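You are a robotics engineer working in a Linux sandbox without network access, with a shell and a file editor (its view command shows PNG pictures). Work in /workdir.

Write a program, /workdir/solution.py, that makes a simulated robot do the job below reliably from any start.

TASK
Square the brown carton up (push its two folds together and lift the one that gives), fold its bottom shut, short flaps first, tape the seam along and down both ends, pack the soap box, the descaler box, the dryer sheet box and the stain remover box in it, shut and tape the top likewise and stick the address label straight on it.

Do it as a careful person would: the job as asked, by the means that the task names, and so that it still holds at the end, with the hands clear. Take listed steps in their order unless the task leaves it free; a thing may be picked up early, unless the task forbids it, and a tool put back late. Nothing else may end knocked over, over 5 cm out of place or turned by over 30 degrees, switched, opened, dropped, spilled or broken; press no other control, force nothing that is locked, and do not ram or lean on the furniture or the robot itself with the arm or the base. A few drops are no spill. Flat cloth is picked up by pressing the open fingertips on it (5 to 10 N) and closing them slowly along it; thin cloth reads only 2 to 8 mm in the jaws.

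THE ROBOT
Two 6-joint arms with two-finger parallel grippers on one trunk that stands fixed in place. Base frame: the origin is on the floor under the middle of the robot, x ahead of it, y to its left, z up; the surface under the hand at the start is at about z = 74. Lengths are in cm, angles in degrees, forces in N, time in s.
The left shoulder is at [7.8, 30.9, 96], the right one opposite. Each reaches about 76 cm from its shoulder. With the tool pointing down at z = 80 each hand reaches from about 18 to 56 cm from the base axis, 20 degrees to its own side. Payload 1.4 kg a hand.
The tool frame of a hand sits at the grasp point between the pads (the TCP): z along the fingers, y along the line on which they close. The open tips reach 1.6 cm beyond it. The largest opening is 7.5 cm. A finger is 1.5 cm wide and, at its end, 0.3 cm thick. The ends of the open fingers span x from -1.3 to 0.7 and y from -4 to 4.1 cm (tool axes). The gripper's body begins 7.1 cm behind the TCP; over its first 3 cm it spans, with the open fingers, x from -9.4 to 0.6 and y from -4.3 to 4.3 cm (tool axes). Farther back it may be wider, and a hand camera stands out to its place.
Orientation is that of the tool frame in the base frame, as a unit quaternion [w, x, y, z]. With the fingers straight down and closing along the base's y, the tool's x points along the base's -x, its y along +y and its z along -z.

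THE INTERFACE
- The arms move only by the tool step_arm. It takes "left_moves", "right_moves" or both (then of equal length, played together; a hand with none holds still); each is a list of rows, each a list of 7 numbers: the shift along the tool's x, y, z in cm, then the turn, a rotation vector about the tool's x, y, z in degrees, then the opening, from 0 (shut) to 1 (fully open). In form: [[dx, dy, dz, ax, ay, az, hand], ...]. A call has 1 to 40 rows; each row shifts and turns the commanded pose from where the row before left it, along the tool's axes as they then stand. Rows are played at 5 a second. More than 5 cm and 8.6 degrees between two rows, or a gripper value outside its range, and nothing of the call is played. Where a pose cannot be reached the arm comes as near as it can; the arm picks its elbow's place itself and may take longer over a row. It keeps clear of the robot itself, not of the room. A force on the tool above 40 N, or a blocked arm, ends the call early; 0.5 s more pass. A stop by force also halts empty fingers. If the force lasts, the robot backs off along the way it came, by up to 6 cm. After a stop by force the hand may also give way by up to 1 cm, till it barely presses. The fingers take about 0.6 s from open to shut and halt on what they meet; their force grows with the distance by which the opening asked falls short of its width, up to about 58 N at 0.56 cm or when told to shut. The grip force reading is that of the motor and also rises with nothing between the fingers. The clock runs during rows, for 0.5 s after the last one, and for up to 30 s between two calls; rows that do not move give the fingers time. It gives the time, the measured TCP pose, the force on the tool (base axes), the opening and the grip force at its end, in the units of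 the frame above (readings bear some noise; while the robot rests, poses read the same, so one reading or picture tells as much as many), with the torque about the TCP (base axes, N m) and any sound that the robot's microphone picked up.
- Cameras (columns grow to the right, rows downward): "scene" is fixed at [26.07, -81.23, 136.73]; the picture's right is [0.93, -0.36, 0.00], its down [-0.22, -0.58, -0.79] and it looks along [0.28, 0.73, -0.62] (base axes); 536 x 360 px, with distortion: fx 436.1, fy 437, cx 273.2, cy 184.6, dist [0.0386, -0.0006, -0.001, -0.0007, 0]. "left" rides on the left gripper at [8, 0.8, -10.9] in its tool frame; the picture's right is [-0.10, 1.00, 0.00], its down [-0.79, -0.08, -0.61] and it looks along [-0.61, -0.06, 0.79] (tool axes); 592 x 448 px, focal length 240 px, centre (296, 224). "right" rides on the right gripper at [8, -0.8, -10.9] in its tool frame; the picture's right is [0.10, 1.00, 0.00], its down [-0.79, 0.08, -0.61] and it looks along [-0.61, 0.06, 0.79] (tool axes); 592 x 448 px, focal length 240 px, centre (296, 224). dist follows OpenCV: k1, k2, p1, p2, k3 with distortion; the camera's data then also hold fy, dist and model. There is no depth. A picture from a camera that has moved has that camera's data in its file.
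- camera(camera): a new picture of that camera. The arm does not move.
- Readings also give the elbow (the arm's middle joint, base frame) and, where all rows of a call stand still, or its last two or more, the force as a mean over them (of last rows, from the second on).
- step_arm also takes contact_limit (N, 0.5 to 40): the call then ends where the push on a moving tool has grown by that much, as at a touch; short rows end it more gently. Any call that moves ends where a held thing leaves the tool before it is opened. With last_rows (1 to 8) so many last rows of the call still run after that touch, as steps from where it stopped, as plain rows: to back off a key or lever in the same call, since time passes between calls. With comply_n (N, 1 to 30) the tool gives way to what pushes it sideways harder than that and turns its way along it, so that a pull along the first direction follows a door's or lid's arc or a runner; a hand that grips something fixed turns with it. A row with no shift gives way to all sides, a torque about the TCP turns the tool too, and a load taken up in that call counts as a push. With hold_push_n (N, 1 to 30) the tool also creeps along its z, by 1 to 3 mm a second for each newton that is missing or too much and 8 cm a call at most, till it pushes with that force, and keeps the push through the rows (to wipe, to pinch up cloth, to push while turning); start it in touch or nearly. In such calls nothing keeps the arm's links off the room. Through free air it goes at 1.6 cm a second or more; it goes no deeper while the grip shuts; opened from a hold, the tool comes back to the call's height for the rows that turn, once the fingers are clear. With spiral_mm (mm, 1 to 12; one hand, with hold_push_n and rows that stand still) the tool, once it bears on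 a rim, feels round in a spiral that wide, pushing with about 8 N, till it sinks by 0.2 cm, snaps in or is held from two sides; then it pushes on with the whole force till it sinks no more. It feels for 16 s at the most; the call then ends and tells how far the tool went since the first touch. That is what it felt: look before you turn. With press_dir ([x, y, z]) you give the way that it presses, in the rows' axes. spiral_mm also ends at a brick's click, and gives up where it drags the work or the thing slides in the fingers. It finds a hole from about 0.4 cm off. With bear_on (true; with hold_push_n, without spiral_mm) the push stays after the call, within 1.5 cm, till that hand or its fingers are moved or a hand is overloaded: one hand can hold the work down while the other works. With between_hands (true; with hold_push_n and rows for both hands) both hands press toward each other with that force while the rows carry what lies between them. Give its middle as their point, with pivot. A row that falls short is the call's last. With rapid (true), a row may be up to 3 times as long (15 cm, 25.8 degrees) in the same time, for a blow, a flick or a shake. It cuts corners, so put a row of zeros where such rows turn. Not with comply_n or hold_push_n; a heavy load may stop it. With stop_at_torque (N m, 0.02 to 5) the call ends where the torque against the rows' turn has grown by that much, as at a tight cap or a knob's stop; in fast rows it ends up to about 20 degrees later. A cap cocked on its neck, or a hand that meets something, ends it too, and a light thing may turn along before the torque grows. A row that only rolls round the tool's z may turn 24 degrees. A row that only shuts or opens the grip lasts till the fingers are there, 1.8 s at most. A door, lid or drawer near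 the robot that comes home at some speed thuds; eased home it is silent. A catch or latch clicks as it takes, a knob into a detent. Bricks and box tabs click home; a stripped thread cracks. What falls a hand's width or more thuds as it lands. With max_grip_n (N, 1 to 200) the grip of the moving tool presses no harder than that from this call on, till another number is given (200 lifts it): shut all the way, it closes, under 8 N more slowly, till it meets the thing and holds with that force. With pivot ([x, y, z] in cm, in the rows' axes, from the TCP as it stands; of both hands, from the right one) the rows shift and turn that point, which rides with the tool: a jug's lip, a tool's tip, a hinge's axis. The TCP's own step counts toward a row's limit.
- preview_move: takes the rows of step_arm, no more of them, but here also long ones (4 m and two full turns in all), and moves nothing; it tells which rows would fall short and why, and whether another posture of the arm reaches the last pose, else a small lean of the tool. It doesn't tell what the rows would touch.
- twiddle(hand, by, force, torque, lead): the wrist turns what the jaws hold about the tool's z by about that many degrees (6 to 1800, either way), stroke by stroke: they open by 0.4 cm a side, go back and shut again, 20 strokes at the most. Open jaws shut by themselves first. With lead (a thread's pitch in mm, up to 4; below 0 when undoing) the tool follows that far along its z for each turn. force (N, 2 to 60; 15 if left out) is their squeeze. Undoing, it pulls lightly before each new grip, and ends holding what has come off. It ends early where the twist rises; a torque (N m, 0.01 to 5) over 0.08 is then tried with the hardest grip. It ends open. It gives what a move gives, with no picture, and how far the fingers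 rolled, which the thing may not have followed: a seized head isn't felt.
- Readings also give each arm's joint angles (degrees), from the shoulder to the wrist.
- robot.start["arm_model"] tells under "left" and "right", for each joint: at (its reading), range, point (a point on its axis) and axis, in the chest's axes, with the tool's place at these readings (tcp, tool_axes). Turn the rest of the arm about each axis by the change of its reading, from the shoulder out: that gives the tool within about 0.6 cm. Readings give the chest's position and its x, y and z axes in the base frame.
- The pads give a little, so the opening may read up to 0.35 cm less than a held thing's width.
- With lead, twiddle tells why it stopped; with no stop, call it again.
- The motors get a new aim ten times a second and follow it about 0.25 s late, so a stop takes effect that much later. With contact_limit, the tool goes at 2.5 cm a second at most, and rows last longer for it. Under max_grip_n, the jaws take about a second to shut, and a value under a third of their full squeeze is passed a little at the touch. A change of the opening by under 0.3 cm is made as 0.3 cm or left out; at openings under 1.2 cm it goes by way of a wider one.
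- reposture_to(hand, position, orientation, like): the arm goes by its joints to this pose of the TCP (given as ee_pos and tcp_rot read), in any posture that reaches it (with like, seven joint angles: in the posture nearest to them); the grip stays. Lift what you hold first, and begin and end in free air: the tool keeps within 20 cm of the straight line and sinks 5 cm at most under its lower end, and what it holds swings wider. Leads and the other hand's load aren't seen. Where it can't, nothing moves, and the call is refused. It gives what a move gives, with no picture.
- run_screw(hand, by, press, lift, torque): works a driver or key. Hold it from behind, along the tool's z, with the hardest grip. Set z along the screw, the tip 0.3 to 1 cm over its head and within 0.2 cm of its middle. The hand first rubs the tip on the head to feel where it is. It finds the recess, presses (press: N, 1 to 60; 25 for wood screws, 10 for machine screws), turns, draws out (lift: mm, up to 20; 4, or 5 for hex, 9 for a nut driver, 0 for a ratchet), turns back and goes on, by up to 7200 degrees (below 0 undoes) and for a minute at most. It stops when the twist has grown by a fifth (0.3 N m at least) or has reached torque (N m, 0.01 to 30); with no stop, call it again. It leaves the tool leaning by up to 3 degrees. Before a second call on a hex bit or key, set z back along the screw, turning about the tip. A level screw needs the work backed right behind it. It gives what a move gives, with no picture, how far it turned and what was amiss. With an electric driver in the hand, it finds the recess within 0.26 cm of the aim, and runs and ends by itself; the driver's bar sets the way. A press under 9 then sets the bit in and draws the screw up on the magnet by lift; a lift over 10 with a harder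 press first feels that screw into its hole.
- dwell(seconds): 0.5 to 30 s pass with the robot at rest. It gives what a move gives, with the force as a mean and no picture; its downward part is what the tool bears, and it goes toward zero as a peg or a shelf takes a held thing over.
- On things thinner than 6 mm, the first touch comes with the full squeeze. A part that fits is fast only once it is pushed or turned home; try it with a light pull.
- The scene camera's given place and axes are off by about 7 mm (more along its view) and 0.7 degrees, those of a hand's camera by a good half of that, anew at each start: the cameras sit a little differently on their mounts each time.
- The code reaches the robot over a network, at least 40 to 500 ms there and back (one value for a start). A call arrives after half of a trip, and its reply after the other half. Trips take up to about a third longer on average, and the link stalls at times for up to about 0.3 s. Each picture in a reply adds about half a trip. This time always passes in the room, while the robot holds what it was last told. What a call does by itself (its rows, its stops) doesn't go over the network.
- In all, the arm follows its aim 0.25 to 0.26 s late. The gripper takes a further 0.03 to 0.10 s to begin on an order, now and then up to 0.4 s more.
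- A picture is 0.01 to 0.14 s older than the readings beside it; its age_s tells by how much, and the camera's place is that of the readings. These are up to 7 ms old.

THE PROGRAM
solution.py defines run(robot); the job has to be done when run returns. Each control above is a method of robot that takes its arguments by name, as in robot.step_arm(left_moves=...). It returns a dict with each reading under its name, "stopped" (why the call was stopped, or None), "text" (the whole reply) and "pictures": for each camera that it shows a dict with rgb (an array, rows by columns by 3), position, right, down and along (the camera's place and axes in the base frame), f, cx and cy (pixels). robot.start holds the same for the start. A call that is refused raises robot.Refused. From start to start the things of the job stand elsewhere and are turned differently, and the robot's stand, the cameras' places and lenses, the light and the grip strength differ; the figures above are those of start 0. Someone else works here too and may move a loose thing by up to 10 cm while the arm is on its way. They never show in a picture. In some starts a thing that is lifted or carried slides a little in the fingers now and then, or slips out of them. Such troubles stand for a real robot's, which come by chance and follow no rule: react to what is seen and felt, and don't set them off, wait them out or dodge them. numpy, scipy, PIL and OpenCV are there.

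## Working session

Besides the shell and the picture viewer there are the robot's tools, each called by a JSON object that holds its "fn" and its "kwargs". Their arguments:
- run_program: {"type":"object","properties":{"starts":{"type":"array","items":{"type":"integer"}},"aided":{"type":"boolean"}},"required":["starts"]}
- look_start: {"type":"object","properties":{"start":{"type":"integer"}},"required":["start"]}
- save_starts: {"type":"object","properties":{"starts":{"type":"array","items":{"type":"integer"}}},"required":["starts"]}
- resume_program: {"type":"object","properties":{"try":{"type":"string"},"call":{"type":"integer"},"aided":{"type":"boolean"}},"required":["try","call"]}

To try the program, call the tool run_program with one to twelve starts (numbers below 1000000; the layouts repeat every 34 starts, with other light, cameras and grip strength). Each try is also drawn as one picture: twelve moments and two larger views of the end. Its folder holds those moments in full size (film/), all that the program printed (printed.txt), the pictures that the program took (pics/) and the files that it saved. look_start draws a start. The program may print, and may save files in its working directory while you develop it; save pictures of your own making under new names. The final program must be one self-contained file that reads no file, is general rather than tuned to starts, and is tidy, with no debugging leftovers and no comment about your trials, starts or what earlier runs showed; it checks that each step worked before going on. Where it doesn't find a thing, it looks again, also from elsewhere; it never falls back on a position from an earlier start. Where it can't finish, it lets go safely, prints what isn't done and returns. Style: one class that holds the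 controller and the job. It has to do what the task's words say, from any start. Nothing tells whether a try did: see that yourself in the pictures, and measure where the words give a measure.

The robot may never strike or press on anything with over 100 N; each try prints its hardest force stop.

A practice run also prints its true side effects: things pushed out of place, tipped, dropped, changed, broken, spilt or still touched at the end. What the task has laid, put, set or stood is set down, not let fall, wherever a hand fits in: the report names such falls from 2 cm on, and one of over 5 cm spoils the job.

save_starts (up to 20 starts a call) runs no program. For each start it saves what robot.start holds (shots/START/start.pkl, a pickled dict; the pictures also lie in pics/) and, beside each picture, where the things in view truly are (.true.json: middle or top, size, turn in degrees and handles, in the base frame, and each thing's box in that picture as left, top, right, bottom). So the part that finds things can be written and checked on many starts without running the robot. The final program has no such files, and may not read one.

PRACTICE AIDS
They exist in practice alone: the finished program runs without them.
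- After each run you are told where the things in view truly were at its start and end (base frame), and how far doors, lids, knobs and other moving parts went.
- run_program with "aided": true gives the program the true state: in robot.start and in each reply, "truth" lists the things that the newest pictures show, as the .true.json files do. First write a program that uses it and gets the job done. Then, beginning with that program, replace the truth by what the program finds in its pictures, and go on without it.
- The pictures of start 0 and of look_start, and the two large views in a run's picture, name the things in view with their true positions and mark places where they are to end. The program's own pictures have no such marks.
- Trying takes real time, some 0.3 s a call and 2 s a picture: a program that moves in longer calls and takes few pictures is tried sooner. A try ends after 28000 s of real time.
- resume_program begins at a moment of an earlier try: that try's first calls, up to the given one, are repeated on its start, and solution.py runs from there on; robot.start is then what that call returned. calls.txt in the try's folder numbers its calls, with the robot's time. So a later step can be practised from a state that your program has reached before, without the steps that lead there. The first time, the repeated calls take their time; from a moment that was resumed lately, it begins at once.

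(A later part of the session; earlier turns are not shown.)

```bash
cd /workdir; cat src/a_base.py src/c_control.py
```

```text
"""Set up a flat carton, tape its bottom, pack four boxes, tape its top and label it.

Lengths are in cm, angles in degrees and forces in N, all in the base frame.
"""
import heapq
import re
from collections import Counter
from contextlib import suppress
from functools import partial
from itertools import accumulate, product, takewhile
from types import SimpleNamespace

import cv2
import numpy as np
from scipy.linalg import block_diag
from scipy.spatial.transform import Rotation

X, Y, Z = np.eye(3)
ZERO, EMPTY = np.zeros(3), np.zeros((0, 4))
LEFT, RIGHT = 'left', 'right'
OTHER = {LEFT: RIGHT, RIGHT: LEFT}
TABLE = 74.0


def vec(*values):
    return np.array(values, float)


def norm(v):
    return np.linalg.norm(v, axis=-1)


def sin(deg):
    return np.sin(np.radians(deg))


def cos(deg):
    return np.cos(np.radians(deg))


def heading(v):
    return np.degrees(np.arctan2(v[1], v[0]))


def wrap(deg, period=360):
    return (deg + period / 2) % period - period / 2


def spin(rotvec):
    return cv2.Rodrigues(np.radians(np.asarray(rotvec, float)))[0]


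def rot(axis, deg):
    return spin(axis * deg)


def turn_between(a, b):
    """Rotation vector from a to b, in the axes of a."""
    return np.degrees(Rotation.from_matrix(a.T @ b).as_rotvec())


def placed(pose, points):
    """Points of a thing that rests on the table at this (x, y, heading)."""
    return vec(*pose[:2], TABLE) + points @ rot(Z, pose[2]).T


def down(yaw=0, tilt=0, roll=0):
    """Tool pointing down, tilted towards the heading yaw; without roll the camera is behind."""
    return rot(Z, yaw) @ rot(Y, 180 - tilt) @ rot(Z, roll)


# The arms. Joints: yaw, shoulder, elbow, wrist pitch, wrist swing, roll.
MOUNT = {LEFT: vec(6, 30, 96), RIGHT: vec(6, -30, 96)}
UPPER_ARM, FOREARM, ELBOW_OFFSET, WRIST, STRETCH = 26.4, 24.5, 6.0, 7.4, 51.3
FLANGE = vec(4.4, 0, 16.62)
LOWEST, HIGHEST = vec(-148, -88, 25, -88, -88, -118), vec(148, 118, 175, 88, 88, 118)
STIFFNESS = vec(80, 80, 80, 10, 10, 10) * 100  # N cm per radian
MOST_LAG = (32, 15)  # turn and shift behind its aim at which an arm is not yet taken for blocked
TOUCH = 20  # force that is more than the joints' friction
TIP = vec(-0.3, 0, 1.6)
FINGER_BALLS = vec((-0.3, 0.2, 0.7, 1), (-0.9, 0.5, -1.5, 1.5), (-1.8, 0.9, -4, 2.3))
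HAND_BALLS = vec((-2, 2.2, -8.3, 2.7), (-2, -2.2, -8.3, 2.7), (-7, 2.2, -8.3, 2.7), (-7, -2.2, -8.3, 2.7),
                 (-4.4, 0, -12.5, 3.5), (-4.4, 0, -16.6, 4), (1, 0, -11.6, 1.6), (4.5, 0, -11.6, 1.6),
                 (8.6, 0, -11.7, 2.4))
LINK_RADII = vec(4, 3.2, 4, 3.3, 3.3, 3.5, 4.5, 4, 4)
# What is learnt from pictures and touches: the offsets of the joints and of the cameras' mounts.
OFFSETS = {LEFT: slice(0, 6), RIGHT: slice(6, 12)}
MOUNTS = {'scene': slice(12, 18), LEFT: slice(18, 24), RIGHT: slice(24, 30)}
ERRORS = vec(*(1.2, 2, 2.5, 2.5, 2.5, 1.5) * 2, *(0.5,) * 5, 0.9, *(0.3, 0.3, 0.3, 0.2, 0.2, 0.4) * 2)
TRUNK = [(vec(0, 0, 88.3), np.eye(3), vec(15.3, 40, 1.2))] + [(p - 3 * Z, np.eye(3), vec(5, 5, 4.5)) for p in MOUNT.values()]


def forward(hand, joints):
    """TCP position, tool axes and points along the links, for one posture or many."""
    q = np.moveaxis(np.asarray(joints, float), -1, 0)
    s, c = sin(q), cos(q)
    outward = np.stack([c[0], s[0], 0 * s[0]], -1)

    def ray(angle):
        return sin(angle)[..., None] * outward + cos(angle)[..., None] * Z

    forearm, pitch = ray(q[1] + q[2]), q[1] + q[2] + q[3]
    shoulder = MOUNT[hand] + 2 * outward
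    elbow = shoulder + UPPER_ARM * ray(q[1])
    wrist = elbow + FOREARM * forearm + ELBOW_OFFSET * ray(q[1] + q[2] - 90)
    ahead, under, side = ray(pitch), ray(pitch + 90), np.stack([-s[0], c[0], 0 * s[0]], -1)
    swung = c[4, ..., None] * side + s[4, ..., None] * ahead
    axes = np.stack([c[5, ..., None] * under + s[5, ..., None] * swung, c[5, ..., None] * swung - s[5, ..., None] * under,
                     c[4, ..., None] * ahead - s[4, ..., None] * side], -1)
    links = ([wrist + 3.7 * ahead, wrist + WRIST * ahead - 5.3 * under] + [wrist - d * forearm for d in (0, 7, 14, 21)]
             + [shoulder + t * (elbow - shoulder) for t in (1, 0.7, 0.4)])
    return wrist + WRIST * ahead + axes @ FLANGE, axes, np.stack(links, -2)


def inverse(hand, tcp, axes, farthest=np.inf):
    """Joint angles for a TCP pose, and how far they stay inside their limits."""
    w = tcp - axes @ FLANGE - MOUNT[hand]
    yaw = heading(w)
    m = rot(Z, -yaw) @ axes
    pitch = (heading((m[2, 2], m[0, 2])) + 90) % 360 - 90
    out, up = np.hypot(w[0], w[1]) - 2 - WRIST * sin(pitch), w[2] - WRIST * cos(pitch)
    span, lower = min(np.hypot(out, up), farthest), np.hypot(FOREARM, ELBOW_OFFSET)
    bend = np.degrees(np.arccos(np.clip((span**2 - UPPER_ARM**2 - lower**2) / (2 * UPPER_ARM * lower), -1, 1)))
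    shoulder = heading((up, out)) - heading((UPPER_ARM + lower * cos(bend), lower * sin(bend)))
    elbow = bend + heading((FOREARM, ELBOW_OFFSET))
    q = vec(yaw, shoulder, elbow, pitch - shoulder - elbow,
            -np.degrees(np.arcsin(np.clip(m[1, 2], -1, 1))), heading((m[1, 1], m[1, 0])))
    return q, min((q - LOWEST).min(), (HIGHEST - q).min()) - 5 * max(0, span - UPPER_ARM - lower)


def within_reach(hand, tcp, axes):
    """The pose itself or, where joints would be at their ends, the one that the arm takes instead."""
    return forward(hand, np.clip(inverse(hand, tcp, axes, STRETCH)[0], LOWEST + 1, HIGHEST - 1))[:2]


def one_row(start, goal):
    """As much of the way between two poses (tcp, axes, opening) as one row may go."""
    shift, turn = goal[0] - start[0], turn_between(start[1], goal[1])
    part = 1 / max(1, norm(shift) / 4.98, norm(turn) / 8.58)
    return start[0] + part * shift, start[1] @ spin(part * turn), goal[2]


def jacobian(hand, joints, point=ZERO):
    """Turn of the tool and shift of a point on it, for a degree of each joint."""
    tcp, r, _ = forward(hand, np.vstack([joints, joints + 0.01 * np.eye(6)]))
    at = tcp + r @ point
    return np.vstack([Rotation.from_matrix(r[1:] @ r[0].T).as_rotvec(degrees=True).T, (at[1:] - at[0]).T]) / 0.01


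def pushing(hand, p, axes, force, moment=ZERO, point=TIP, max_lag=30):
    """Aim at which the soft arm, with its point held at p, exerts this force and moment (N cm)."""
    q = inverse(hand, p - axes @ point, axes)[0]
    rates = jacobian(hand, q, point)
    lag = np.degrees(np.r_[moment, np.degrees(force)] @ rates / STIFFNESS)
    excess = max(1, np.abs(lag).max() / max_lag, norm(rates[:3] @ lag) / MOST_LAG[0], norm(rates[3:] @ lag) / MOST_LAG[1])
    tcp, r, _ = forward(hand, q + lag / excess)
    return tcp + r @ point, r


def box_distance(points, *boxes):
    """Distance of each point from the nearest of the boxes (centre, axes, half size)."""
    centres, axes, halves = map(np.array, zip(*boxes))
    d = np.abs(np.swapaxes(axes, 1, 2) @ (points.reshape(-1, 3).T - centres[..., None])) - halves[..., None]
    return (np.sqrt((np.maximum(d, 0)**2).sum(1)) + np.minimum(d.max(1), 0)).min(0).reshape(points.shape[:-1])


class Lost(RuntimeError):
    """What a hand held has left it."""


class Packer:
    def __init__(self, robot):
        self.robot = robot
        self.reading = robot.start
        self.errors = SimpleNamespace(mean=np.zeros(30), spread=np.diag(ERRORS**2))
        self.command = {hand: (*self.read_pose(hand), 1.0) for hand in OTHER}
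        self.load = {hand: EMPTY for hand in OTHER}  # balls round what a hand holds
        self.obstacles = {}  # blocks as (middle, axes, half sizes)
        self.heard = ''
        self.casts, self.vague = {}, {}  # the cameras' colour casts; whether a thing was found only roughly
        self.on_table = self.table_edge = None
        self.spot = self.taping_spot = self.lying_spot = self.folding_spot = None
        self.centre = self.axes = None  # the carton's pose
        self.skew, self.upper, self.lower = FLAT_SKEW, OPEN, OPEN
        self.gun = self.gun_home = self.held_gun = self.roller = None
        self.gun_moved, self.gun_misses = False, []  # failed grasps, as (grip, pose)
        self.drag, self.whole = ZERO, False  # what the tape holds the roller back by; whether the strip is in one piece
        self.sizes = dict(BOXES)  # length, width and height as the boxes lie
        self.misses = Counter()  # failed grasps, by box
        self.source = None  # where the held box was taken from
        self.filled = dict.fromkeys(QUARTERS, 0)
        self.label = self.label_tool = None
        self.random = np.random.default_rng(0)
        for hand in OTHER:  # the offsets turn the tool much more than they shift it
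            links = np.zeros((3, 30))
            links[:, OFFSETS[hand]] = jacobian(hand, inverse(hand, vec(40, MOUNT[hand][1] / 2, 86), down())[0])[3:]
            self.learn(links, np.full(3, 0.5), ZERO)

    # ------------------------------------------------------------------ moving

    def learn(self, links, play, value, doubt=0):
        """Take in that links @ errors, but for some play, has this value."""
        mean, spread = self.errors.mean, self.errors.spread
        expected = links @ spread @ links.T + np.diag(play**2)
        gain = spread @ links.T @ np.linalg.inv(expected)
        self.errors = SimpleNamespace(mean=mean + gain @ (value - links @ mean),
                                      spread=spread + gain @ (doubt - expected) @ gain.T + 0.0003 * np.diag(ERRORS**2))

    def correct(self, hand, tcp, axes, sign=1):
        """The true pose that goes with a read one or, with sign -1, the other way round."""
        q = inverse(hand, tcp, axes)[0]
        (p0, p1), (r0, r1), _ = forward(hand, [q, q + sign * self.errors.mean[OFFSETS[hand]]])
        return tcp + p1 - p0, r1 @ r0.T @ axes

    def read_pose(self, hand, reading=None):
        reading = reading or self.reading
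        w, x, y, z = reading[hand + '_tcp_rot']
        return vec(*reading[hand + '_ee_pos']), Rotation.from_quat([x, y, z, w]).as_matrix()

    def pose(self, hand):
        return self.correct(hand, *self.read_pose(hand))

    def aim(self, hand, point=TIP):
        """Where the point is told to be, with the tool's axes and opening."""
        tcp, axes = self.correct(hand, *self.command[hand][:2])
        return tcp + axes @ point, axes, self.command[hand][2]

    def tip(self, hand, point=TIP):
        tcp, axes = self.pose(hand)
        return tcp + axes @ point

    def gap(self, hand):
        return self.reading[hand + '_finger_gap']

    def force(self, hand):
        return vec(*self.reading[hand + '_force'])

    def play(self, paths, **options):
        """Play lists of (tcp, axes, opening), one entry a row. False if the robot was stopped."""
        first = 0
        while first < len(next(iter(paths.values()))):
            poses = {hand: list(accumulate(path[first:first + 40], one_row, initial=self.command[hand])) for hand, path in paths.items()}
            rows = {hand + '_moves': [np.r_[a[1].T @ (b[0] - a[0]), turn_between(a[1], b[1]), np.clip(b[2], 0, 1)].tolist()
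                                      for a, b in zip(way, way[1:])] for hand, way in poses.items()}
            try:
                before, self.reading = self.reading, self.robot.step_arm(**rows, **options)
            except self.robot.Refused as refusal:
                raise RuntimeError(f'a move was refused: {refusal}')
            self.heard += self.reading.get('heard') or ''
            ended = re.search(r'(?:stopped in|as far as the arm can:) row (\d+)', self.reading['text'])
            played = int(ended[1]) if ended else 40
            first += played
            for hand, way in poses.items():
                self.command[hand] = way[min(played, len(way) - 1)]
            if stop := self.reading['stopped']:
                self.renew_aims({hand: self.reading if hand in paths else before for hand in OTHER}, [hand for hand in OTHER if hand not in paths])
                for hand in OTHER:
                    if len(self.load[hand]) and f'({hand} hand): the held thing left' in stop:
                        self.load[hand] = EMPTY
                        raise Lost(f'the {hand} hand lost what it held')
                return False
            self.renew_aims({hand: self.reading for hand in paths if f'{hand} hand out of reach' in self.reading['text']})
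        return True

    def renew_aims(self, readings, still=()):
        """A stop or a row that fell short has changed the aims. Fix them where the hands stood; a hand that held still then bears on as before."""
        aims = {hand: self.aim(hand) for hand in still}
        for hand, reading in readings.items():
            self.command[hand] = (*self.read_pose(hand, reading), self.command[hand][2])
            with suppress(self.robot.Refused):
                self.reading = self.robot.reposture_to(hand=hand, position=reading[hand + '_ee_pos'], orientation=reading[hand + '_tcp_rot'],
                                                       like=reading[hand + '_joint angles'])
        for hand, aim in aims.items():
            if norm(aim[0] - self.aim(hand)[0]) > 1.2:
                self.move(**{hand: aim}, step=1)

    def move(self, left=None, right=None, step=3, turn=7, wait=0, point=TIP, **options):
        """Straight moves through waypoints (place of the point, axes, opening); None keeps a part."""
        ways = {hand: way if isinstance(way, list) else [way]
                for hand, way in ((LEFT, left), (RIGHT, right)) if way is not None}
        paths, wanted = {hand: [] for hand in ways}, {hand: self.aim(hand, point) for hand in ways}
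        for index in range(max(map(len, ways.values()))):
            legs = {}
            for hand, way in ways.items():
                p, axes, opening = wanted[hand] = [old if new is None else new for new, old in
                                                   zip((*way[min(index, len(way) - 1)], None, None), wanted[hand])]
                p0, r0, g0 = (paths[hand] or [self.command[hand]])[-1]
                p1, r1 = self.correct(hand, p - axes @ point, axes, -1)
                legs[hand] = p0 + r0 @ point, p1 + r1 @ point - p0 - r0 @ point, r0, turn_between(r0, r1), g0, opening - g0
            count = max(max(norm(shift) / step, norm(rotvec) / turn, (norm(shift) + np.radians(norm(rotvec)) * norm(point)) / 4.9, 1)
                        for _, shift, _, rotvec, _, _ in legs.values())
            for hand, (p, shift, axes, rotvec, opening, widening) in legs.items():
                for t in np.linspace(0, 1, int(np.ceil(count - 1e-6)) + 1)[1:]:
                    turned = axes @ spin(rotvec * t)
                    paths[hand].append((*within_reach(hand, p + shift * t - turned @ point, turned), opening + widening * t))
        return self.play({hand: path + path[-1:] * wait for hand, path in paths.items()}, **options)

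    def reach(self, hand, *way, step=1.5, free=1, within=np.inf, **options):
        """Go through the waypoints, making good at each what the friction of the joints leaves. False if held back."""
        lag = ZERO
        for p, *rest in way:
            for attempt in range(3):
                self.move(**{hand: (p + lag, *rest)}, step=step, turn=4.5 * step, wait=1, **options)
                error = (p - self.tip(hand)) * free
                if norm(self.force(hand)) > TOUCH or not 0.5 < norm(error) < within + 2:
                    break
                lag = np.clip(lag + 0.8 * error, -3, 3)
            if norm(error) > within:
                return False
        return True

    def grip(self, hand, opening, **options):
        return self.move(**{hand: (None, None, opening)}, wait=2, **options)

    def feel_table(self, hand):
        """Learn the hand's height from a fingertip that is pressed on the table."""
        tcp, axes = self.read_pose(hand)
        corner = min((vec(x, side * (self.gap(hand) / 2 + 0.3), TIP[2]) for x in (-1, 0.6) for side in (-1, 1)), key=lambda c: axes[2] @ c)
        links = np.zeros((1, 30))
        links[0, OFFSETS[hand]] = jacobian(hand, inverse(hand, tcp, axes)[0], corner)[5]
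        height = self.tip(hand, corner)[2]
        self.trace(f'table {hand} {height - TABLE:.2f} lag {height - self.aim(hand, corner)[0][2]:.2f}')
        if height - self.aim(hand, corner)[0][2] > 0.6 and abs(height - TABLE) < 1.2:
            self.learn(links, vec(0.12), vec(TABLE - tcp[2] - axes[2] @ corner))

    def balls(self, hand, joints, opening):
        """Centres and radii of balls that cover the arm, the hand and its load."""
        fingers = FINGER_BALLS + vec(0, 3.75 * opening, 0, 0)
        tool = np.vstack([fingers, fingers * vec(1, -1, 1, 1), HAND_BALLS, self.load[hand]])
        tcp, axes, links = forward(hand, joints)
        centres = tcp[..., None, :] + tool[:, :3] @ np.swapaxes(axes, -1, -2)
        return np.concatenate([centres, links], -2), np.r_[tool[:, 3], LINK_RADII]

    def posture(self, hand, p, axes, point=TIP):
        """The joint angles that bring the point to p, and how far the motors then are from their limits."""
        q, margin = inverse(hand, p - axes @ point, axes)
        read = q - self.errors.mean[OFFSETS[hand]]
        return q, margin + min((read - LOWEST).min(), (HIGHEST - read).min()) - min((q - LOWEST).min(), (HIGHEST - q).min())

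    def joints(self, hand):
        return inverse(hand, *self.command[hand][:2])[0] + self.errors.mean[OFFSETS[hand]]

    def clearance(self, hand, joints, opening, ignore=()):
        """Distance of the arm in these postures from everything known."""
        centres, radii = self.balls(hand, joints, opening)
        room = np.full(centres.shape[:-1], 20.0)
        if 'arm' not in ignore:
            other, other_radii = self.balls(OTHER[hand], self.joints(OTHER[hand]), self.command[OTHER[hand]][2])
            flat = centres.reshape(-1, 3)
            squares = (flat**2).sum(1)[:, None] + (other**2).sum(1) - 2 * flat @ other.T
            room = (np.sqrt(np.maximum(squares, 0)) - other_radii).min(1).reshape(room.shape) - 1.5
        if 'table' not in ignore:
            room = np.minimum(room, centres[..., 2] - TABLE)
        room = np.minimum(room, box_distance(centres, *TRUNK, *[box for name, box in self.obstacles.items() if name not in ignore]))
        return (room - radii).min(-1)

    def route(self, hand, goal, opening):
        """Joint corners of a short way to the goal posture that keeps clear of things, or None."""
        start = self.joints(hand)
        weight = vec(1, 1, 1, 0.5, 0.4, 0.25)
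        allowed = min(1.5, self.clearance(hand, np.array([start, goal]), opening).min() - 0.4)

        def rate(vias):
            ends = np.broadcast_to([start, goal], (len(vias), 2, 6))
            corners = np.concatenate([ends[:, :1], vias, ends[:, 1:]], 1)
            legs = np.diff(corners, axis=1)
            lengths = norm(legs * weight)
            samples = corners[:, :-1, None] + legs[:, :, None] * np.linspace(0, 1, 13)[1:, None]
            room = self.clearance(hand, samples.reshape(-1, 6), opening).reshape(samples.shape[:3])
            nearness = (np.maximum(3.5 - room, 0).mean(2) * lengths).sum(1)
            cost, worst = lengths.sum(1) + 3 * nearness, room.min((1, 2))
            if len(self.load[hand]):  # what is held is carried low
                tcp, axes, _ = forward(hand, samples[:, :, 1::2].reshape(len(vias), -1, 6))
                middle = tcp + axes @ self.load[hand][:, :3].mean(0)
                cost += ((middle[:, 1:, 2] - TABLE) * (norm(np.diff(middle, axis=1)) + np.repeat(lengths, 6, 1)[:, 1:] / 20)).sum(1) / 4
            return cost + 300 * np.maximum(allowed - worst, 0), worst

        best = start + (goal - start) * vec(0.25, 0.5, 0.75)[:, None]
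        (cost,), (worst,) = rate(best[None])
        for attempt in range(24):
            if (worst > 3 and not len(self.load[hand])) or (attempt >= 8 and worst >= allowed):
                break
            spread = (20, 14, 10, 7, 5, 12, 4, 3)[attempt % 8] / weight
            noise = self.random.normal(size=(50, 3, 6)) * 0.5 + self.random.normal(size=(50, 1, 6)) * 0.7
            vias = np.clip(best + noise * spread * self.random.random((50, 3, 1)), LOWEST + 7, HIGHEST - 7)
            costs, worsts = rate(vias)
            i = costs.argmin()
            if costs[i] < cost:
                best, cost, worst = vias[i], costs[i], worsts[i]
        return np.vstack([start, best, goal]) if worst >= allowed else None

    def travel(self, hand, p, axes, opening=None, point=TIP, speed=1.0):
        """Go through free air to a pose, round whatever is in the way."""
        opening = self.command[hand][2] if opening is None else opening
        goal, margin = self.posture(hand, p, axes, point)
        for attempt in range(3):
            corners = self.route(hand, goal, max(opening, self.command[hand][2])) if margin > -3 else None
            if corners is None:
                raise RuntimeError(f'the {hand} arm has no clear way to {np.round(p)}')
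            if self.follow(hand, corners, opening, speed / (1 + attempt)):
                return
            self.move(**{hand: (self.tip(hand) + 5 * Z, None)}, step=1.5)
        raise RuntimeError(f'the {hand} arm was stopped on its way')

    def follow(self, hand, corners, opening, speed):
        """Go along a route; an empty hand slows down where it passes close to things."""
        fine = np.vstack([corners[0]] + [np.linspace(a, b, 40)[1:] for a, b in zip(corners, corners[1:])])
        tcp, r, _ = forward(hand, fine)
        turned = np.degrees(Rotation.from_matrix(np.swapaxes(r[:-1], 1, 2) @ r[1:]).magnitude())
        pace = speed * (1 if len(self.load[hand]) else np.clip(self.clearance(hand, fine[1:], opening) / 4, 0.5, 1))
        rows = np.r_[0, np.cumsum(np.maximum(norm(np.diff(tcp, axis=0)) / 4.2, turned / 7.8) / pace + 1e-6)]
        picks = np.linspace(0, rows[-1], int(rows[-1]) + 2)[1:]
        tcp, r, _ = forward(hand, np.column_stack([np.interp(picks, rows, joint) for joint in fine.T]))
        return self.move(**{hand: [(*pose, opening) for pose in zip(tcp, r)]}, step=4.9, turn=8.5, point=ZERO)
```

```bash
cd /workdir; sed -n 1,117p src/e_job.py; echo ......; sed -n 510,860p src/e_job.py
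```

```text
    # ------------------------------------------------------------------ the carton's state

    def choose_spot(self):
        """Where the carton is worked on: in reach of both hands, on the table and clear of the gun."""
        self.spot = (np.clip(self.table_edge + 12, 41, 45), np.clip(self.gun[1] + 19.5, -21, -16))
        self.taping_spot = (min(self.spot[0] + 1, 44), self.spot[1])
        self.lying_spot = (np.clip(self.table_edge + 21, 43.5, 46), -16)
        self.folding_spot = (max(self.table_edge + 9.2, 39), max(self.table_edge - 43, -13), FOLD_YAW)

    def set_carton(self, centre=None, axes=None, skew=None, upper=None, lower=None):
        """Note the carton's pose, its skew from square and the flap angles at its two ends."""
        for name, value in (('centre', centre), ('axes', axes), ('skew', skew), ('upper', upper), ('lower', lower)):
            if value is not None:
                setattr(self, name, value)
        high, low = (HALF_HIGH + 0.3 + FLAP * max(0, cos(min(flaps))) for flaps in (self.upper, self.lower))
        half = vec(HALF_LONG + 0.2 + HALF_SHORT * abs(sin(self.skew)), HALF_SHORT * cos(self.skew) + 0.3, (high + low) / 2)
        self.obstacles['carton'] = (self.centre + self.axes[:, 2] * (high - low) / 2, self.axes, half)

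    def at(self, u, v, w):
        """A point of the carton, measured from the middle between the upper short flaps' hinges."""
        return self.centre + self.axes @ vec(u + v * sin(self.skew), v * cos(self.skew), w + SHORT_HINGE)

    def strayed(self, place, yaw, allowed):
        return norm(self.centre[:2] - place) > allowed or abs(heading(self.axes[:, 0]) - yaw) > 10

    def rate(self, hand, options, poses, ignore=(), room=1.5):
        """Of the (cost, option) pairs, the best one, counting how well its poses (tip, axes, opening) are in reach and clear."""
        best_cost, best = np.inf, None
        for cost, option in sorted(options, key=lambda pair: pair[0]):
            trouble = 0
            for p, axes, opening in poses(option):
                q, margin = self.posture(hand, p, axes)
                gap = self.clearance(hand, q, opening, ignore) if margin > 2 else -np.inf
                trouble = max(trouble, 0.015 * max(0, 18 - margin)**2 + 3 * max(0, room - gap)**2)
                if cost + trouble >= best_cost:
                    break
            else:
                best_cost, best = cost + trouble, option
        return best_cost, best

    def choose(self, hand, *choice, **how):
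        option = self.rate(hand, *choice, **how)[1]
        if option is None:
            raise RuntimeError(f'the place is out of the {hand} hand\'s reach')
        return option

    # ------------------------------------------------------------------ squaring up

    def square_up(self):
        for failed, (spread, squeeze) in enumerate(((1.45, 27), (1.45, 27), (1.0, 20), (1.9, 27), (0.6, 24), (1.45, 18), (2.3, 24))):
            for slid in range(3):
                if self.plan_squaring()[0] < 5 + 5 * slid - 2 * failed or not self.slide_flat_carton():
                    break
                self.clear_space()
            if self.open_tube(spread, squeeze):
                return
            self.find_flat_carton()
            self.clear_space()
        raise RuntimeError('the folds did not give')

    def plan_squaring(self):
        """How awkward the folds are to reach; where along the left one to push and with what axes; the right hand's axes."""
        frame, fold = self.fold_frame()
        options = [(0.1 * abs(x) + 0.15 * abs(tilt - 29) + 0.05 * abs(ahead), (x, rot(X, -tilt) @ down(0, ahead)))
                   for x in (0, -1.5, 1.5, -3, 3) for tilt in (29, 25, 34) for ahead in (0, 10, -10)]
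        left = self.rate(LEFT, options, lambda o: [(fold + frame @ vec(o[0], y, 0.3), frame @ o[1], 0) for y in (0, 1.5)], ('carton', 'table', 'arm'))
        x = left[1][0] / 2 if left[1] else 0
        options = [(0.1 * ahead + 0.3 * (25 - tilt), rot(X, tilt) @ down(0, ahead)) for tilt in (25, 20, 15) for ahead in (0, 8, 16, 24, 32)]
        right = self.rate(RIGHT, options, lambda tool: [(fold + frame @ vec(x, y, z), frame @ tool, 0.2) for y, z in ((-38, 6), (-37, 1), (-24, 16))],
                          ('carton', 'table', 'arm'), 0.5)
        if right[1] is None:
            return np.inf, None, None
        p = fold + frame @ vec(x, -36, 1)
        softness = norm(pushing(RIGHT, p, frame @ right[1], frame[:, 1])[0] - p)  # a soft posture cannot push hard
        return left[0] + right[0] + 100 * max(0, softness - 0.63), left[1], right[1]

    def slide_flat_carton(self):
        """Drag the flat carton to where its folds are easier to reach. False if there is no such place."""
        start = vec(*self.centre[:2], heading(self.axes[:, 0]))
        others = [box for name, box in self.obstacles.items() if name != 'carton']
        sheet = vec(*product(np.linspace(-18, 18, 13), np.linspace(-12.4, 12.4, 9), [1]))

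        def cost(goal):
            if min(box_distance(placed(start + (goal - start) * t, sheet), *others).min() - t for t in (0.3, 0.6, 1)) < 0:
                return np.inf
            self.take_carton_pose(*goal, FLAT_SKEW)
            return self.plan_squaring()[0] + 0.25 * norm((goal - start) * vec(1, 1, 0.2)) + max(0, self.table_edge + 14 - goal[0])

        goals = [start + step for step in product((0, -3, -6, -9), (0, -3, 3, -6, 6), vec(0, 0.5, 1) * (FOLD_YAW - start[2]))]
        goal = min(goals, key=cost)
        self.take_carton_pose(*start, FLAT_SKEW)
        if goal is goals[0]:
            return False
        self.drag_carton(goal, [(0.3 * (15 - u) + 0.2 * v, vec(u, v, 1)) for u in (15, 12, 9) for v in (0, 3, 8)])
        self.find_flat_carton(self.look_at_carton())
        return True

    def drag_carton(self, goal, spots):
        """Drag the carton to a place and heading under both hands' fingertips, set on the best of the (cost, (u, v, height)) spots."""
        start, grips = vec(*self.centre[:2], heading(self.axes[:, 0])), {}
        for hand, side in ((LEFT, 1), (RIGHT, -1)):
            options = [(cost + 0.04 * tilt, (spot * vec(side, 1, 1), down(heading(self.centre - MOUNT[hand]), tilt)))
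                       for cost, spot in spots for tilt in (10, 25, 40, 50)]
            grips[hand] = self.choose(hand, options, lambda o: [(placed(pose, o[0]) + rise * Z, o[1], 0) for pose in (start, goal) for rise in (0, 5)],
                                      ('carton', 'table', 'arm'))
            self.travel(hand, placed(start, grips[hand][0]) + 5 * Z, grips[hand][1], 0)

        def pressed(hand, t, force):
            point, axes = grips[hand]
            pull = placed(goal, point) - placed(start, point)
            return pushing(hand, placed(start + (goal - start) * t, point), axes, force * (0.4 * (t > 0) * pull / max(norm(pull), 2) - Z))

        self.move(**{hand: [pressed(hand, t, force) for t, force in ((0, 0), (0, 7), (0.1, 7), (0.5, 7), (1, 7))] for hand in OTHER}, step=0.8, wait=2)
        self.move(**{hand: [(self.tip(hand) + rise * Z, grips[hand][1]) for rise in (0, 6)] for hand in OTHER}, step=1.5)
        self.take_carton_pose(*goal, self.skew)

......
            aside = aside + 0.8 * self.axes[:, 1] * ((goal - self.tip(LEFT)) @ self.axes[:, 1])

    # ------------------------------------------------------------------ taping

    def set_gun(self, x, y, yaw):
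        """Note where the gun's roll lies and the heading from its handle to its head."""
        self.gun = vec(x, y, yaw)
        for name, (middle, half) in GUN_PARTS.items():
            self.obstacles[name] = (*self.on_gun(middle), half)

    def on_gun(self, point, axes=np.eye(3), pose=None):
        """A point and axes of the lying gun, in the base frame."""
        x, y, yaw = self.gun if pose is None else pose
        frame = rot(Z, yaw)
        return vec(x, y, TABLE + GUN_HEIGHT) + (point - ROLL) @ frame.T, frame @ axes

    def gun_trouble(self, grip, pose):
        """How awkward it is for the right hand to take the lying gun in this grip; inf where it cannot."""
        p, axes = self.on_gun(*GUN_GRIPS[grip], pose)
        q, margin = self.posture(RIGHT, p, axes)
        margin = min(margin, *[self.posture(RIGHT, near, axes)[1] + 4 for near in (p - 6 * axes[:, 2], p + 8 * Z)])
        gap = self.clearance(RIGHT, q, 1, (*GUN_PARTS, 'table', 'arm')) if margin > 4 else 0
        balls, others = self.on_gun(GUN_BALLS[:, :3], pose=pose)[0], [box for name, box in self.obstacles.items() if name not in GUN_PARTS]
        room, past_carton = ((box_distance(balls, *boxes) - GUN_BALLS[:, 3]).min() for boxes in (others, [self.obstacles['carton']]))
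        if gap < 0.5 or (past_carton < 2 and pose is not self.gun):
            return np.inf
        nearness = 2 * max(0, 2.5 - room)**2 + 2 * max(0, 4.5 - past_carton)**2 + 2 * max(0, 3 - gap)**2
        return 0.02 * max(0, 18 - margin)**2 + nearness + 60 * (1 - self.table_round(pose, 6))

    def table_round(self, place, radius):
        """The share of a circle round this place that lies on the table."""
        return sample(self.on_table, (place + radius * RING - GRID[0, 0])[:, 1::-1]).mean()

    def plan_gun_way(self, arrival):
        """The easiest way to move the lying gun, as a list of (grip, pose); arrival gives the cost of ending so."""
        turns = round(360 / GUN_STEP[2])
        x, y, yaw = map(round, (self.gun - self.gun_home) / GUN_STEP)
        first, troubles = (x, y, yaw % turns), {}

        def held(node):
            return node[0], self.gun if node[1:] == first else self.gun_home + GUN_STEP * node[1:]

        def grasps(place):
            pose = held((0, *place))[1]
            missed = Counter(grip for grip, where in self.gun_misses if norm(wrap(where - pose) / GUN_STEP) < 1.3)
            return [(12 * missed[grip]**2, (grip, *place)) for grip in range(len(GUN_GRIPS))]

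        queue = sorted((cost, False, [node]) for cost, node in grasps(first))
        while queue:
            cost, arrived, way = heapq.heappop(queue)
            grip, x, y, yaw = node = way[-1]
            if arrived:
                return [held(node) for node in way]
            if node in troubles:
                continue
            trouble = troubles[node] = self.gun_trouble(*held(node))
            if trouble == np.inf:
                continue
            cost += trouble * (0.5 if len(way) > 1 and way[-2][0] == grip else 2)
            steps = [((i * i + j * j + k * k)**0.5 * (1.3 if grip else 1), (grip, x + i, y + j, (yaw + k) % turns))
                     for i, j, k in product((-1, 0, 1), repeat=3)]
            for more, onward in steps + [(9 + trouble + more, onward) for more, onward in grasps(node[1:])]:
                if onward not in troubles:
                    heapq.heappush(queue, (cost + more, False, way + [onward]))
            if (more := arrival(*held(node))) < np.inf:
                heapq.heappush(queue, (cost + more + trouble, True, way))
        raise RuntimeError('the tape gun is out of reach')

    def gun_aim(self, roller, gun_axes, force=ZERO, borne=1):
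        """Aim for the roller of the held gun; the hand bears this share of its weight."""
        axes = gun_axes @ self.held_gun.T
        weight = Z * GUN_WEIGHT * borne
        return pushing(RIGHT, roller, axes, force + weight, np.cross(gun_axes @ (GUN_MASS_CENTRE - ROLLER), weight), self.roller)

    def over_table(self, rise, borne=1):
        """Aim that holds the gun flat, so high over where it is noted to lie."""
        return self.gun_aim(*self.on_gun(ROLLER + rise * Z), borne=borne)

    def grasp_gun(self, grip):
        """Look at the gun from close by and take its handle. False if it lies elsewhere or was missed."""
        point, tool = GUN_GRIPS[grip]
        expected, (p, axes) = self.gun, self.on_gun(point, tool)
        above = self.choose(RIGHT, [(0.3 * (10 - back) + 0.2 * abs(aside), p - back * axes[:, 2] + aside * axes[:, 0])
                                    for back in (10, 8, 6) for aside in (0, 3, -3)], lambda p: [(p, axes, 1)], GUN_PARTS)
        self.travel(RIGHT, above, axes, 1)
        self.see_gun()
        if not self.gun_moved:
            self.gun_home = self.gun
        if norm(wrap(self.gun - expected) / GUN_STEP) > 0.7:
            return False
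        p, axes = self.on_gun(point, tool)
        if self.reach(RIGHT, (p - 5 * axes[:, 2], axes), (p, None), within=1.5):
            self.grip(RIGHT, 0, max_grip_n=200)
        self.gun_moved, self.held_gun = True, tool.T
        self.roller = self.held_gun @ (ROLLER - point) + TIP
        if 1.7 < self.gap(RIGHT) < 2.7:
            self.load[RIGHT] = np.column_stack([(GUN_BALLS[:, :3] - ROLLER) @ self.held_gun.T + self.roller, GUN_BALLS[:, 3]])
            return True
        self.gun_misses.append((grip, self.gun))
        self.release_gun()
        return False

    def release_gun(self):
        self.load[RIGHT] = EMPTY
        self.set_gun(*self.gun)
        self.grip(RIGHT, 1)
        self.move(right=(self.tip(RIGHT) + 7 * Z, None))

    def lay_gun_down(self):
        self.move(right=[self.over_table(0.5), self.over_table(0, 0)], point=self.roller, step=1, wait=2)
        self.release_gun()

    def bring_gun(self, arrival):
        """Move the gun, close over the table and changing grips as needed, to where arrival is cheapest; it ends in the hand."""
        for attempt in range(12):
            way = self.plan_gun_way(arrival)
            grip, aims = way[0][0], []
            self.trace('gun way ' + ' '.join(f'{g}:{pose}' for (g, pose), (h, _) in zip(way, way[1:] + [(-1, 0)]) if g != h))
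            if not self.grasp_gun(grip):
                continue
            leg = list(takewhile(lambda held: held[0] == grip, way))
            for _, pose in leg:
                self.set_gun(*pose)
                aims.append(self.over_table(0.3, 0.7) if grip else self.over_table(2.5))
            try:
                self.move(right=aims, point=self.roller, step=2.5, turn=5, wait=1)
            except Lost:
                self.find_gun()
                continue
            if len(leg) == len(way):
                return
            self.lay_gun_down()
        raise RuntimeError('the tape gun could not be taken')

    def taping_start(self):
        """Place of the roller and axes of the gun, beside the carton's right end and in the left camera's sight."""
        return self.at(-HALF_LONG - 6, 0, 3), working_gun(heading(self.axes[:, 0]), 25)

    def gun_distance(self, pose):
        """How far the lying gun is from the middle of the carton's working space."""
        return (norm(self.on_gun(GUN_BALLS[:, :3], pose=pose)[0][:, :2] - self.spot) - GUN_BALLS[:, 3]).min()

    def gun_readiness(self, grip, pose):
        """Cost of taping with the gun taken up so."""
        if grip or self.gun_distance(pose) < 16:
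            return np.inf
        roller, axes = self.taping_start()
        way = 0.3 * abs(wrap(pose[2] - heading(axes[:, 2]))) + 0.5 * norm((self.on_gun(GUN_GRIPS[0][0], pose=pose)[0] - roller)[:2])
        return way + 30 * (1 - self.table_round(pose, 15))

    def take_gun(self):
        for attempt in range(4):
            self.bring_gun(self.gun_readiness)
            for name in GUN_PARTS:
                del self.obstacles[name]
            try:
                self.move(right=self.over_table(5), point=self.roller, step=2)
                return self.travel(RIGHT, *self.gun_aim(*self.taping_start()), point=self.roller, speed=0.7)
            except Lost:
                self.find_gun()
        raise RuntimeError('the tape gun could not be held')

    def make_way_for_gun(self):
        """Set the carton where it leaves the hand room to take the gun."""
        centre, axes = self.centre, self.axes
        others = [box for name, box in self.obstacles.items() if name != 'carton']

        def cost(step):
            self.set_carton(centre + vec(*step[:2], 0), rot(Z, step[2]) @ axes)
            foot = vec(*self.centre[:2], TABLE + 2) + (FOOT * vec(HALF_LONG + 3, HALF_SHORT, 0)) @ self.axes.T
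            trouble = min(99, *[self.gun_trouble(grip, self.gun) for grip in range(len(GUN_GRIPS))])
            nearness = 10 * max(0, 2 - box_distance(foot, *others).min()) + 5 * max(0, self.table_edge + 9 - self.centre[0])
            return trouble + nearness + 0.5 * norm(step * vec(1, 1, 0.1))

        step = min(map(np.array, product((0, -3, 3), (0, 4, 8, 12), vec(0, 0.5, 1) * (FOLD_YAW - heading(axes[:, 0])))), key=cost)
        self.set_carton(centre, axes)
        if step.any():
            self.shift(centre[:2] + step[:2], heading(axes[:, 0]) + step[2], centre[2] - TABLE - 1)

    def recover_gun(self):
        """Find the gun again and, where it has fallen near the carton, bring it away."""
        self.find_gun()
        if self.gun_distance(self.gun) < 16:
            self.see_carton(flaps=[SHUT[2:], TENT[2:]])
            self.make_way_for_gun()
            self.bring_gun(lambda grip, pose: self.gun_readiness(0, pose) + 4 * max(0, 21 - self.gun_distance(pose)))
            self.lay_gun_down()

    def put_gun_down(self):
        self.travel(RIGHT, *self.over_table(5), point=self.roller, speed=0.7)
        self.lay_gun_down()

    def roll(self, *way):
        """Lead the roller through (u, w, lean, push along u, push down), making good what the tape holds back."""
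        for u, w, lean, along, onto in way:
            goal, push, ahead = self.at(u, 0, LID + w), self.axes[:, 0] * along - Z * onto, self.axes[:, 0]
            free = np.eye(3) - np.outer(push, push) / max(push @ push, 1e-9)
            self.drag = free @ self.drag
            for attempt in range(3):
                aim = self.gun_aim(goal + self.drag, working_gun(heading(ahead), lean), push)
                self.move(right=aim, point=self.roller, step=0.8, wait=1)
                error = goal - self.tip(RIGHT, self.roller)
                self.trace(f'roller error {error @ self.axes}')
                if onto and error[2] > 2 and u < 9:
                    raise RuntimeError('the roller slipped off the carton')
                error = free @ error - ahead * min(0, ahead @ error) * (onto and u < 0)  # never back towards the edge
                self.drag = np.clip(self.drag + 0.7 * error, -3, 3)
                if norm(error @ self.axes * vec(1, 1.4, 1)) < 0.7:
                    break

    def feel_wall(self, u, *press):
        """Press the roller on the right wall, and learn from where it stops how it sits below the hand."""
        for attempt in range(3):
            self.roll((u, *press))
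            late = (self.tip(RIGHT, self.roller) - self.at(u + WALL_GIVE, 0, 0)) @ self.axes[:, 0]
            self.trace(f'late {late:.1f}')
            self.roller = self.roller - np.clip(late, -1.5, 1.5) * self.axes[:, 0] @ self.pose(RIGHT)[1]
            if abs(late) < 0.5:
                return

    def hold_long_flaps(self):
        """See to it that the left hand holds both long flaps shut."""
        for attempt in range(4):
            if norm(self.tip(LEFT) - self.at(HOLD, 0, 0.9)) < 3:
                if self.see_seam():
                    return
                self.move(left=[(self.tip(LEFT) + Z, self.axes @ down(180, 42)), (self.at(8, 0, 9), None, 1)], step=2)
                self.see_carton([LEFT], flaps=[TENT[2:], SHUT[2:]])
            self.travel(LEFT, self.at(8, 0, 10), self.axes @ down(180, 42), 1)
            self.press_long_flaps(0)
        raise RuntimeError('the long flaps did not shut')

    def tape(self):
        """Tape the upper seam, if need be again and pressing harder, until one strip covers it and both ends."""
        strips = 0
        for attempt in range(7):
            self.whole = False
            try:
                self.tape_seam(min(strips, 2))
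                strips += 1
            except RuntimeError as trouble:
                self.trace(f'TROUBLE {trouble}')
                self.free_hands(RIGHT, LEFT)
                with suppress(RuntimeError):
                    self.recover_gun()
            if self.see_tape() and (self.whole or strips > 2 or attempt > 4):
                return
            if self.strayed(self.taping_spot, TAPE_YAW, 3.5):
                with suppress(RuntimeError):
                    self.shift(self.taping_spot, TAPE_YAW, self.centre[2] - TABLE - 1)
        raise RuntimeError('the tape does not cover the seam and both ends')

    def tape_seam(self, harder):
        """Roll tape up the right end, along the seam and down the left end, and note whether it stayed whole."""
        beside = self.choose(LEFT, [(0.15 * abs(yaw - 132) + 0.1 * abs(tilt - 60), self.axes @ down(yaw, tilt, -60))
                                    for yaw in (132, 140, 148, 156) for tilt in (60, 66)],
                             lambda axes: [(self.at(7, -5.6, w), axes, 0) for w in (4, 0.8)], ('carton', 'arm'))
        wall, side, top = HALF_LONG + 1.45, 6.5 + harder / 2, 10 + harder / 2
        self.take_gun()
        self.hold_long_flaps()
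        self.drag, self.heard = ZERO, ''
        for look in range(3):
            self.roll((-wall - 3, 3, 25, 0, 0))
            offset = self.see_roller()
            self.roller = self.roller + offset * self.axes[:, 1] @ self.pose(RIGHT)[1]
            if abs(offset) < 0.8:
                break
        self.roll((-wall - 4, -3, 8, 0, 0))
        for force in (side, side + 2):
            self.roll((-wall - 1, -4.7, 4, 0, 0))
            self.feel_wall(-wall, -4.7, 4, force, 0)
            self.roll((-wall, -3, 7, force, 0))
            if 'rip' in self.heard:
                break
        else:
            raise RuntimeError('the tape did not stick')
        self.trace(f'wall {(self.tip(RIGHT, self.roller) - self.at(-wall, 0, 0)) @ self.axes[:, 0]:.1f}')
        self.roll((-wall, -1.5, 15, force, 0), (-wall, -1, 18, 1, 0), (-wall, 2.2, 25, 0, 0), (-9.6, 2.2, 25, 0, 0),
                  (-9.6, 1.3, 25, 0, top - 1), (-7.5, 1.3, 25, 0, top), (-5, 1.3, 25, 0, top), (-5, 1.3, 25, 0, 6))
        self.move(left=[(self.at(HOLD, 0, 1.2), self.axes @ down(180, 42)), (self.at(9.5, 0, 2.4), None), (self.at(17, -2, 3.5), None, 0)], step=2)
        self.travel(LEFT, self.at(7, -5.6, 4), beside)
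        self.move(left=[(self.at(7, -5.6, 1.5), None), pushing(LEFT, self.at(7, -5.6, 0.8), beside, -15 * Z, max_lag=11)], step=1, wait=1)
        self.roll((-5, 1.3, 25, 0, top), (-1, 1.3, 36, 0, top), (3, 1.3, 44, 0, top), (7, 1.3, 48, 0, top), (9.7, 1.3, 48, 0, top - 1), (9.9, 1.3, 48, 0, 2),
                  (wall + 0.7, 1, 50, 0, 0), (wall + 0.7, -1.2, 53, 0, 0), *[(wall, w, 53, -side, 0) for w in (-1.2, -2.5, -3.8)])
        self.whole = 'snap' not in self.heard
        self.roll((wall, -5, 53, -side, 0))
        self.drag = ZERO
        self.roll((wall, -5, 53, -1, 0), (wall + 2, -5, 50, 0, 0), (wall + 10, -4, 42, 0, 0), (wall + 7, 2, 40, 0, 0), (wall - 2, 5, 35, 0, 0))
        self.move(left=[(self.at(7, -5.6, 0.8), beside), (self.at(7, -5.6, 2.6), None)], step=1, wait=1)
        self.move(left=(self.at(12, -10, 6), None))
        self.trace(f'tape [whole {self.whole}')
        self.put_gun_down()

    # ------------------------------------------------------------------ turning over

    def carry(self, way, overhang=0):
        """Take the carton between the fingertips, by its short walls, and lead it through the states
        (middle between the tips, yaw, turn of the hands about that line, squeeze, push down)."""
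        sides, tools, fix = {LEFT: 1, RIGHT: -1}, {}, {LEFT: ZERO, RIGHT: ZERO}

        def place(hand, middle, yaw, out=0):
            under = max(0, -sides[hand] * overhang)  # under a wall that leans over, the tip sits higher and comes from farther out
            rise = 0.06 * under + max(0, 1.5 * (out - 1.5))
            return middle + rot(Z, yaw) @ X * sides[hand] * (HALF_LONG + 0.7 + out + sin(under) * (rise + out)) + Z * rise

        def hold(hand, tool, middle, yaw, turn, squeeze=0, weight=0, out=0):
            p, axes = place(hand, middle, yaw, out), rot(Z, yaw) @ rot(X, turn) @ tool
            if squeeze:
                p, axes = pushing(hand, p, axes, -rot(Z, yaw) @ X * sides[hand] * squeeze - Z * weight / 2, max_lag=12)
            return p + fix[hand] * bool(squeeze), axes, 0

        def go(*states, step=1):
            """False if a tip is held up or has slipped off its wall."""
            self.move(**{hand: [hold(hand, tools[hand], *state) for state in states] for hand in sides}, step=step, turn=4, wait=1)
            middle, yaw = states[-1][:2]
            errors = {hand: (place(hand, middle, yaw) - self.tip(hand)) @ rot(Z, yaw) for hand in sides}
            for hand, error in errors.items():
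                fix[hand] = np.clip(fix[hand] + 0.5 * rot(Z, yaw) @ (error * vec(0, 1, 1)), -2, 2)
            self.trace(f'carry {errors[LEFT]} {errors[RIGHT]}')
            return errors[LEFT][0] - errors[RIGHT][0] < 3.2 and min(error[2] for error in errors.values()) > -2.5

        first, last = (*way[0][:3], 0, 0), (*way[-1][:3], 0, 0)
        for hand, side in sides.items():
            options = [(0.05 * abs(lean - 42) + 0.03 * abs(ahead) + 0.02 * abs(roll),
                        rot(Y, side * (lean - 0.7 * side * overhang)) @ rot(X, -ahead) @ down(-90, 0, roll))
                       for lean in (42, 34, 50, 58) for ahead in (0, 15, -15, 30, 45, 60) for roll in (0, -25, 25, -50, 50)]
            tests = [(*first, 4), (*last, 4)] + way[::-1]
            tools[hand] = self.choose(hand, options, lambda tool: (hold(hand, tool, *state) for state in tests),
                                      ignore=('carton', 'arm'), room=min(2.5, way[0][0][2] - TABLE - 0.3))
        for hand in sides:
            self.travel(hand, *hold(hand, tools[hand], *first, 4))
        go((*first, 1.5), first, (*first[:3], 2))
        for before, state in zip([first] + way, way):
            if not go(state, step=max(1, (state[0] - before[0])[2] / 3)):
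                last = ((self.tip(LEFT) + self.tip(RIGHT)) / 2, *state[1:3], 0, 0)
                break
        go(last, (*last, 1.5), (*last, 4))

    def shift(self, place, yaw, height):
        """Set the carton down at another place and heading, holding it at this height."""
        for attempt in range(3):
            if heading(self.axes[:, 0]) > TAPE_YAW + 17 and self.upper == SHUT:  # its right wall faces away from the arm
                self.drag_carton(vec(*self.taping_spot, TAPE_YAW), [(0, vec(8.5, v, self.at(0, 0, LID)[2] - TABLE)) for v in (0, -4, 4)])
                self.see_carton()
        start, end, start_yaw = vec(*self.centre[:2], TABLE + height), vec(*place, TABLE + height), heading(self.axes[:, 0])
        way = [(start + (end - start) * t + Z * lift, start_yaw + (yaw - start_yaw) * t, 0, 6)
               for t, lift in ((0, 0), (0.05, 0.7), (0.5, 0.7), (1, 0.7), (1, 0))]
        self.carry(way)
        self.set_carton(vec(*place, self.centre[2]), rot(Z, yaw - start_yaw) @ self.axes)
        self.see_carton()
```

```bash
cd /workdir; sed -n 1184,1240p src/e_job.py; grep -n "def " src/d_vision.py; cat dev/stub.sh; cat runs/113_start2015/printed.txt; sed -n 180,230p runs/113_start2015/calls.txt | cut -c1-200
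```

```text
        self.move(right=(self.at(-12, LABEL_SIDE, 10), None))

    def return_gun(self):
        def arrival(grip, pose):
            return 0 if norm((pose - self.gun_home)[:2]) < 1.5 and abs(wrap(pose[2] - self.gun_home[2])) < 8 else np.inf

        for attempt in range(3):
            self.bring_gun(arrival)
            self.lay_gun_down()
            self.find_gun()
            if norm((self.gun - self.gun_home)[:2]) < 3 and abs(wrap(self.gun[2] - self.gun_home[2])) < 15:
                break
        else:
            raise RuntimeError('the tape gun is not in its place')
        for hand in OTHER:
            self.park(hand)

    def free_hands(self, *hands):
        """Let go and draw back from the work."""
        for hand in hands:
            with suppress(RuntimeError):
                if len(self.load[hand]) and hand == RIGHT and 'handle' not in self.obstacles:
                    if box_distance(self.tip(RIGHT, self.roller), self.obstacles['carton']) < 4:  # drawing away cuts the tape
                        self.move(right=(self.tip(RIGHT) + 9 * Z - 3 * self.axes[:, 0], self.pose(RIGHT)[1]), step=1)
                    self.put_gun_down()
                elif self.clearance(hand, self.joints(hand), self.command[hand][2], ('arm',)) < 1.5:
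                    self.move(**{hand: (self.tip(hand), self.pose(hand)[1], max(0.4, self.command[hand][2]))}, wait=1)
                    self.move(**{hand: (self.tip(hand) + (6 * Z - 4 * self.pose(hand)[1][:, 2]) * (self.tip(hand)[2] < 100), None)}, step=2)

    def work(self):
        """Do the job step by step. Where a step fails, let go and tell what is left."""
        shut = [self.fold_flaps, self.turn_for_taping, self.fold_near_flap, self.shut_far_flap]
        job = {'square the carton up': [self.survey, self.clear_space, self.square_up],
               'fold its bottom shut': [self.stand_up, *shut],
               'tape its bottom': [self.tape],
               'pack the boxes': [self.turn_over, self.pack],
               'fold its top shut': shut,
               'tape its top': [self.tape],
               'stick the label on': [self.label_carton],
               'put the tape gun back': [self.return_gun]}
        for index, steps in enumerate(job.values()):
            try:
                for step in steps:
                    step()
            except Exception as trouble:
                print(f'Stopped because {trouble}. Not done: {", ".join(list(job)[index:])}.')
                self.free_hands(RIGHT, LEFT)
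                return
        print('The carton is packed, taped and labelled.')


def run(robot):
    Packer(robot).work()
4:    def view(self, camera, picture):
36:    def balance_colours(self, view, tint):
51:    def look(self, *cameras):
54:    def go_and_look(self, hand, attempt=0, tilt=45, distance=22, height=101):
65:    def look_round(self, attempt=0):
76:    def trust(self, fit, least):
82:    def seek(self, views, colour, shapes, height, side, yaws):
84:        def patches(view, colour, width):
102:    def find(self, what, views, *wanted, least=0.4):
111:    def find_flat_carton(self, views=None):
116:    def find_gun(self, views=None):
124:    def find_box(self, name, views=None):
129:    def find_label(self, views=None):
132:    def bare_table(self, views):
135:    def survey(self):
162:    def carton_shape(self, values):
179:    def carton_pose(self, x, y, yaw, skew):
187:    def take_carton_pose(self, x, y, yaw, skew):
190:    def fit_carton(self, views, radius, skews=(0,), flaps=None):
198:    def look_at_carton(self, hands=(LEFT, RIGHT), attempt=0):
203:    def see_carton(self, hands=(LEFT, RIGHT), skews=(0,), flaps=None, views=None):
216:    def see_how_it_lies(self):
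237:    def tape_found(self, views, end=1):
258:    def see_tape(self):
271:    def glance(self, *cameras):
279:    def see_seam(self):
295:    def see_roller(self):
311:    def see_inside(self, view, name):
320:    def see_label_on_lid(self):
329:    def see_again(self, hand, colour, shape, values, least):
339:    def see_gun(self):
346:    def see_box(self, hand, name):
354:    def see_label(self):
#!/bin/bash
# dev/stub.sh [RUN_startK stage[2] [last_stage_index] [extra python]] : writes the dev solution.py, prints the call to resume from
cd /workdir
if [ -z "$1" ] || [ "$1" = "-" ]; then LOAD=None; FROM=0; else
LOAD="'/workdir/runs/$1/$2.pkl'"; grep "CKPT $2 " runs/$1/log.txt
FROM=$(python3 -c "
A=['survey','clear_space','square_up','bring_to_work_spot','stand_up','fold_flaps','turn_for_taping','fold_near_flap','shut_far_flap','tape','turn_over','pack','fold_flaps2','turn_for_taping2','fold_near_flap2','shut_far_flap2','tape2','label_carton','nothing','return_gun']
print(A.index('${5:-$2}'))"); fi
cat > solution.py <<Q
import sys; sys.path.insert(0,'/workdir/dev')
from harness import *
def run(robot):
    p=Dev(robot,load=$LOAD)
    ${4:-pass}
    stages(p,ALL,$FROM,${3:-99})
Q
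Stopped because the tape does not cover the seam and both ends. Not done: tape its bottom, pack the boxes, fold its top shut, tape its top, stick the label on, put the tape gun back.
180 401.3 s step_arm
181 401.7 s camera
182 402.3 s camera
183 404.4 s step_arm
184 406.4 s step_arm
185 407.6 s step_arm
186 409.5 s step_arm
187 411.5 s step_arm
188 412.9 s step_arm
189 418.6 s step_arm
190 419.6 s reposture_to
191 420.7 s reposture_to
192 424.0 s step_arm
193 427.1 s step_arm
194 427.4 s camera
195 427.9 s camera
196 430.5 s step_arm
197 432.6 s step_arm
198 433.7 s step_arm
199 434.1 s camera
200 434.7 s camera
201 436.6 s step_arm
202 438.8 s step_arm
203 439.2 s camera
204 439.8 s camera
205 440.4 s camera
206 442.6 s step_arm
207 445.1 s step_arm
208 445.6 s camera
209 446.1 s camera
210 446.7 s camera
211 449.1 s step_arm
212 451.0 s step_arm
213 451.3 s camera
214 451.9 s camera
215 452.4 s camera
216 456.2 s step_arm
217 459.0 s step_arm
218 459.4 s camera
219 460.0 s camera
220 460.5 s camera
221 465.1 s step_arm
222 469.0 s step_arm
223 471.9 s step_arm
224 473.7 s step_arm
225 474.9 s step_arm
226 476.4 s step_arm
227 478.1 s step_arm
228 479.4 s step_arm
229 482.9 s step_arm
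230 488.1 s step_arm
```

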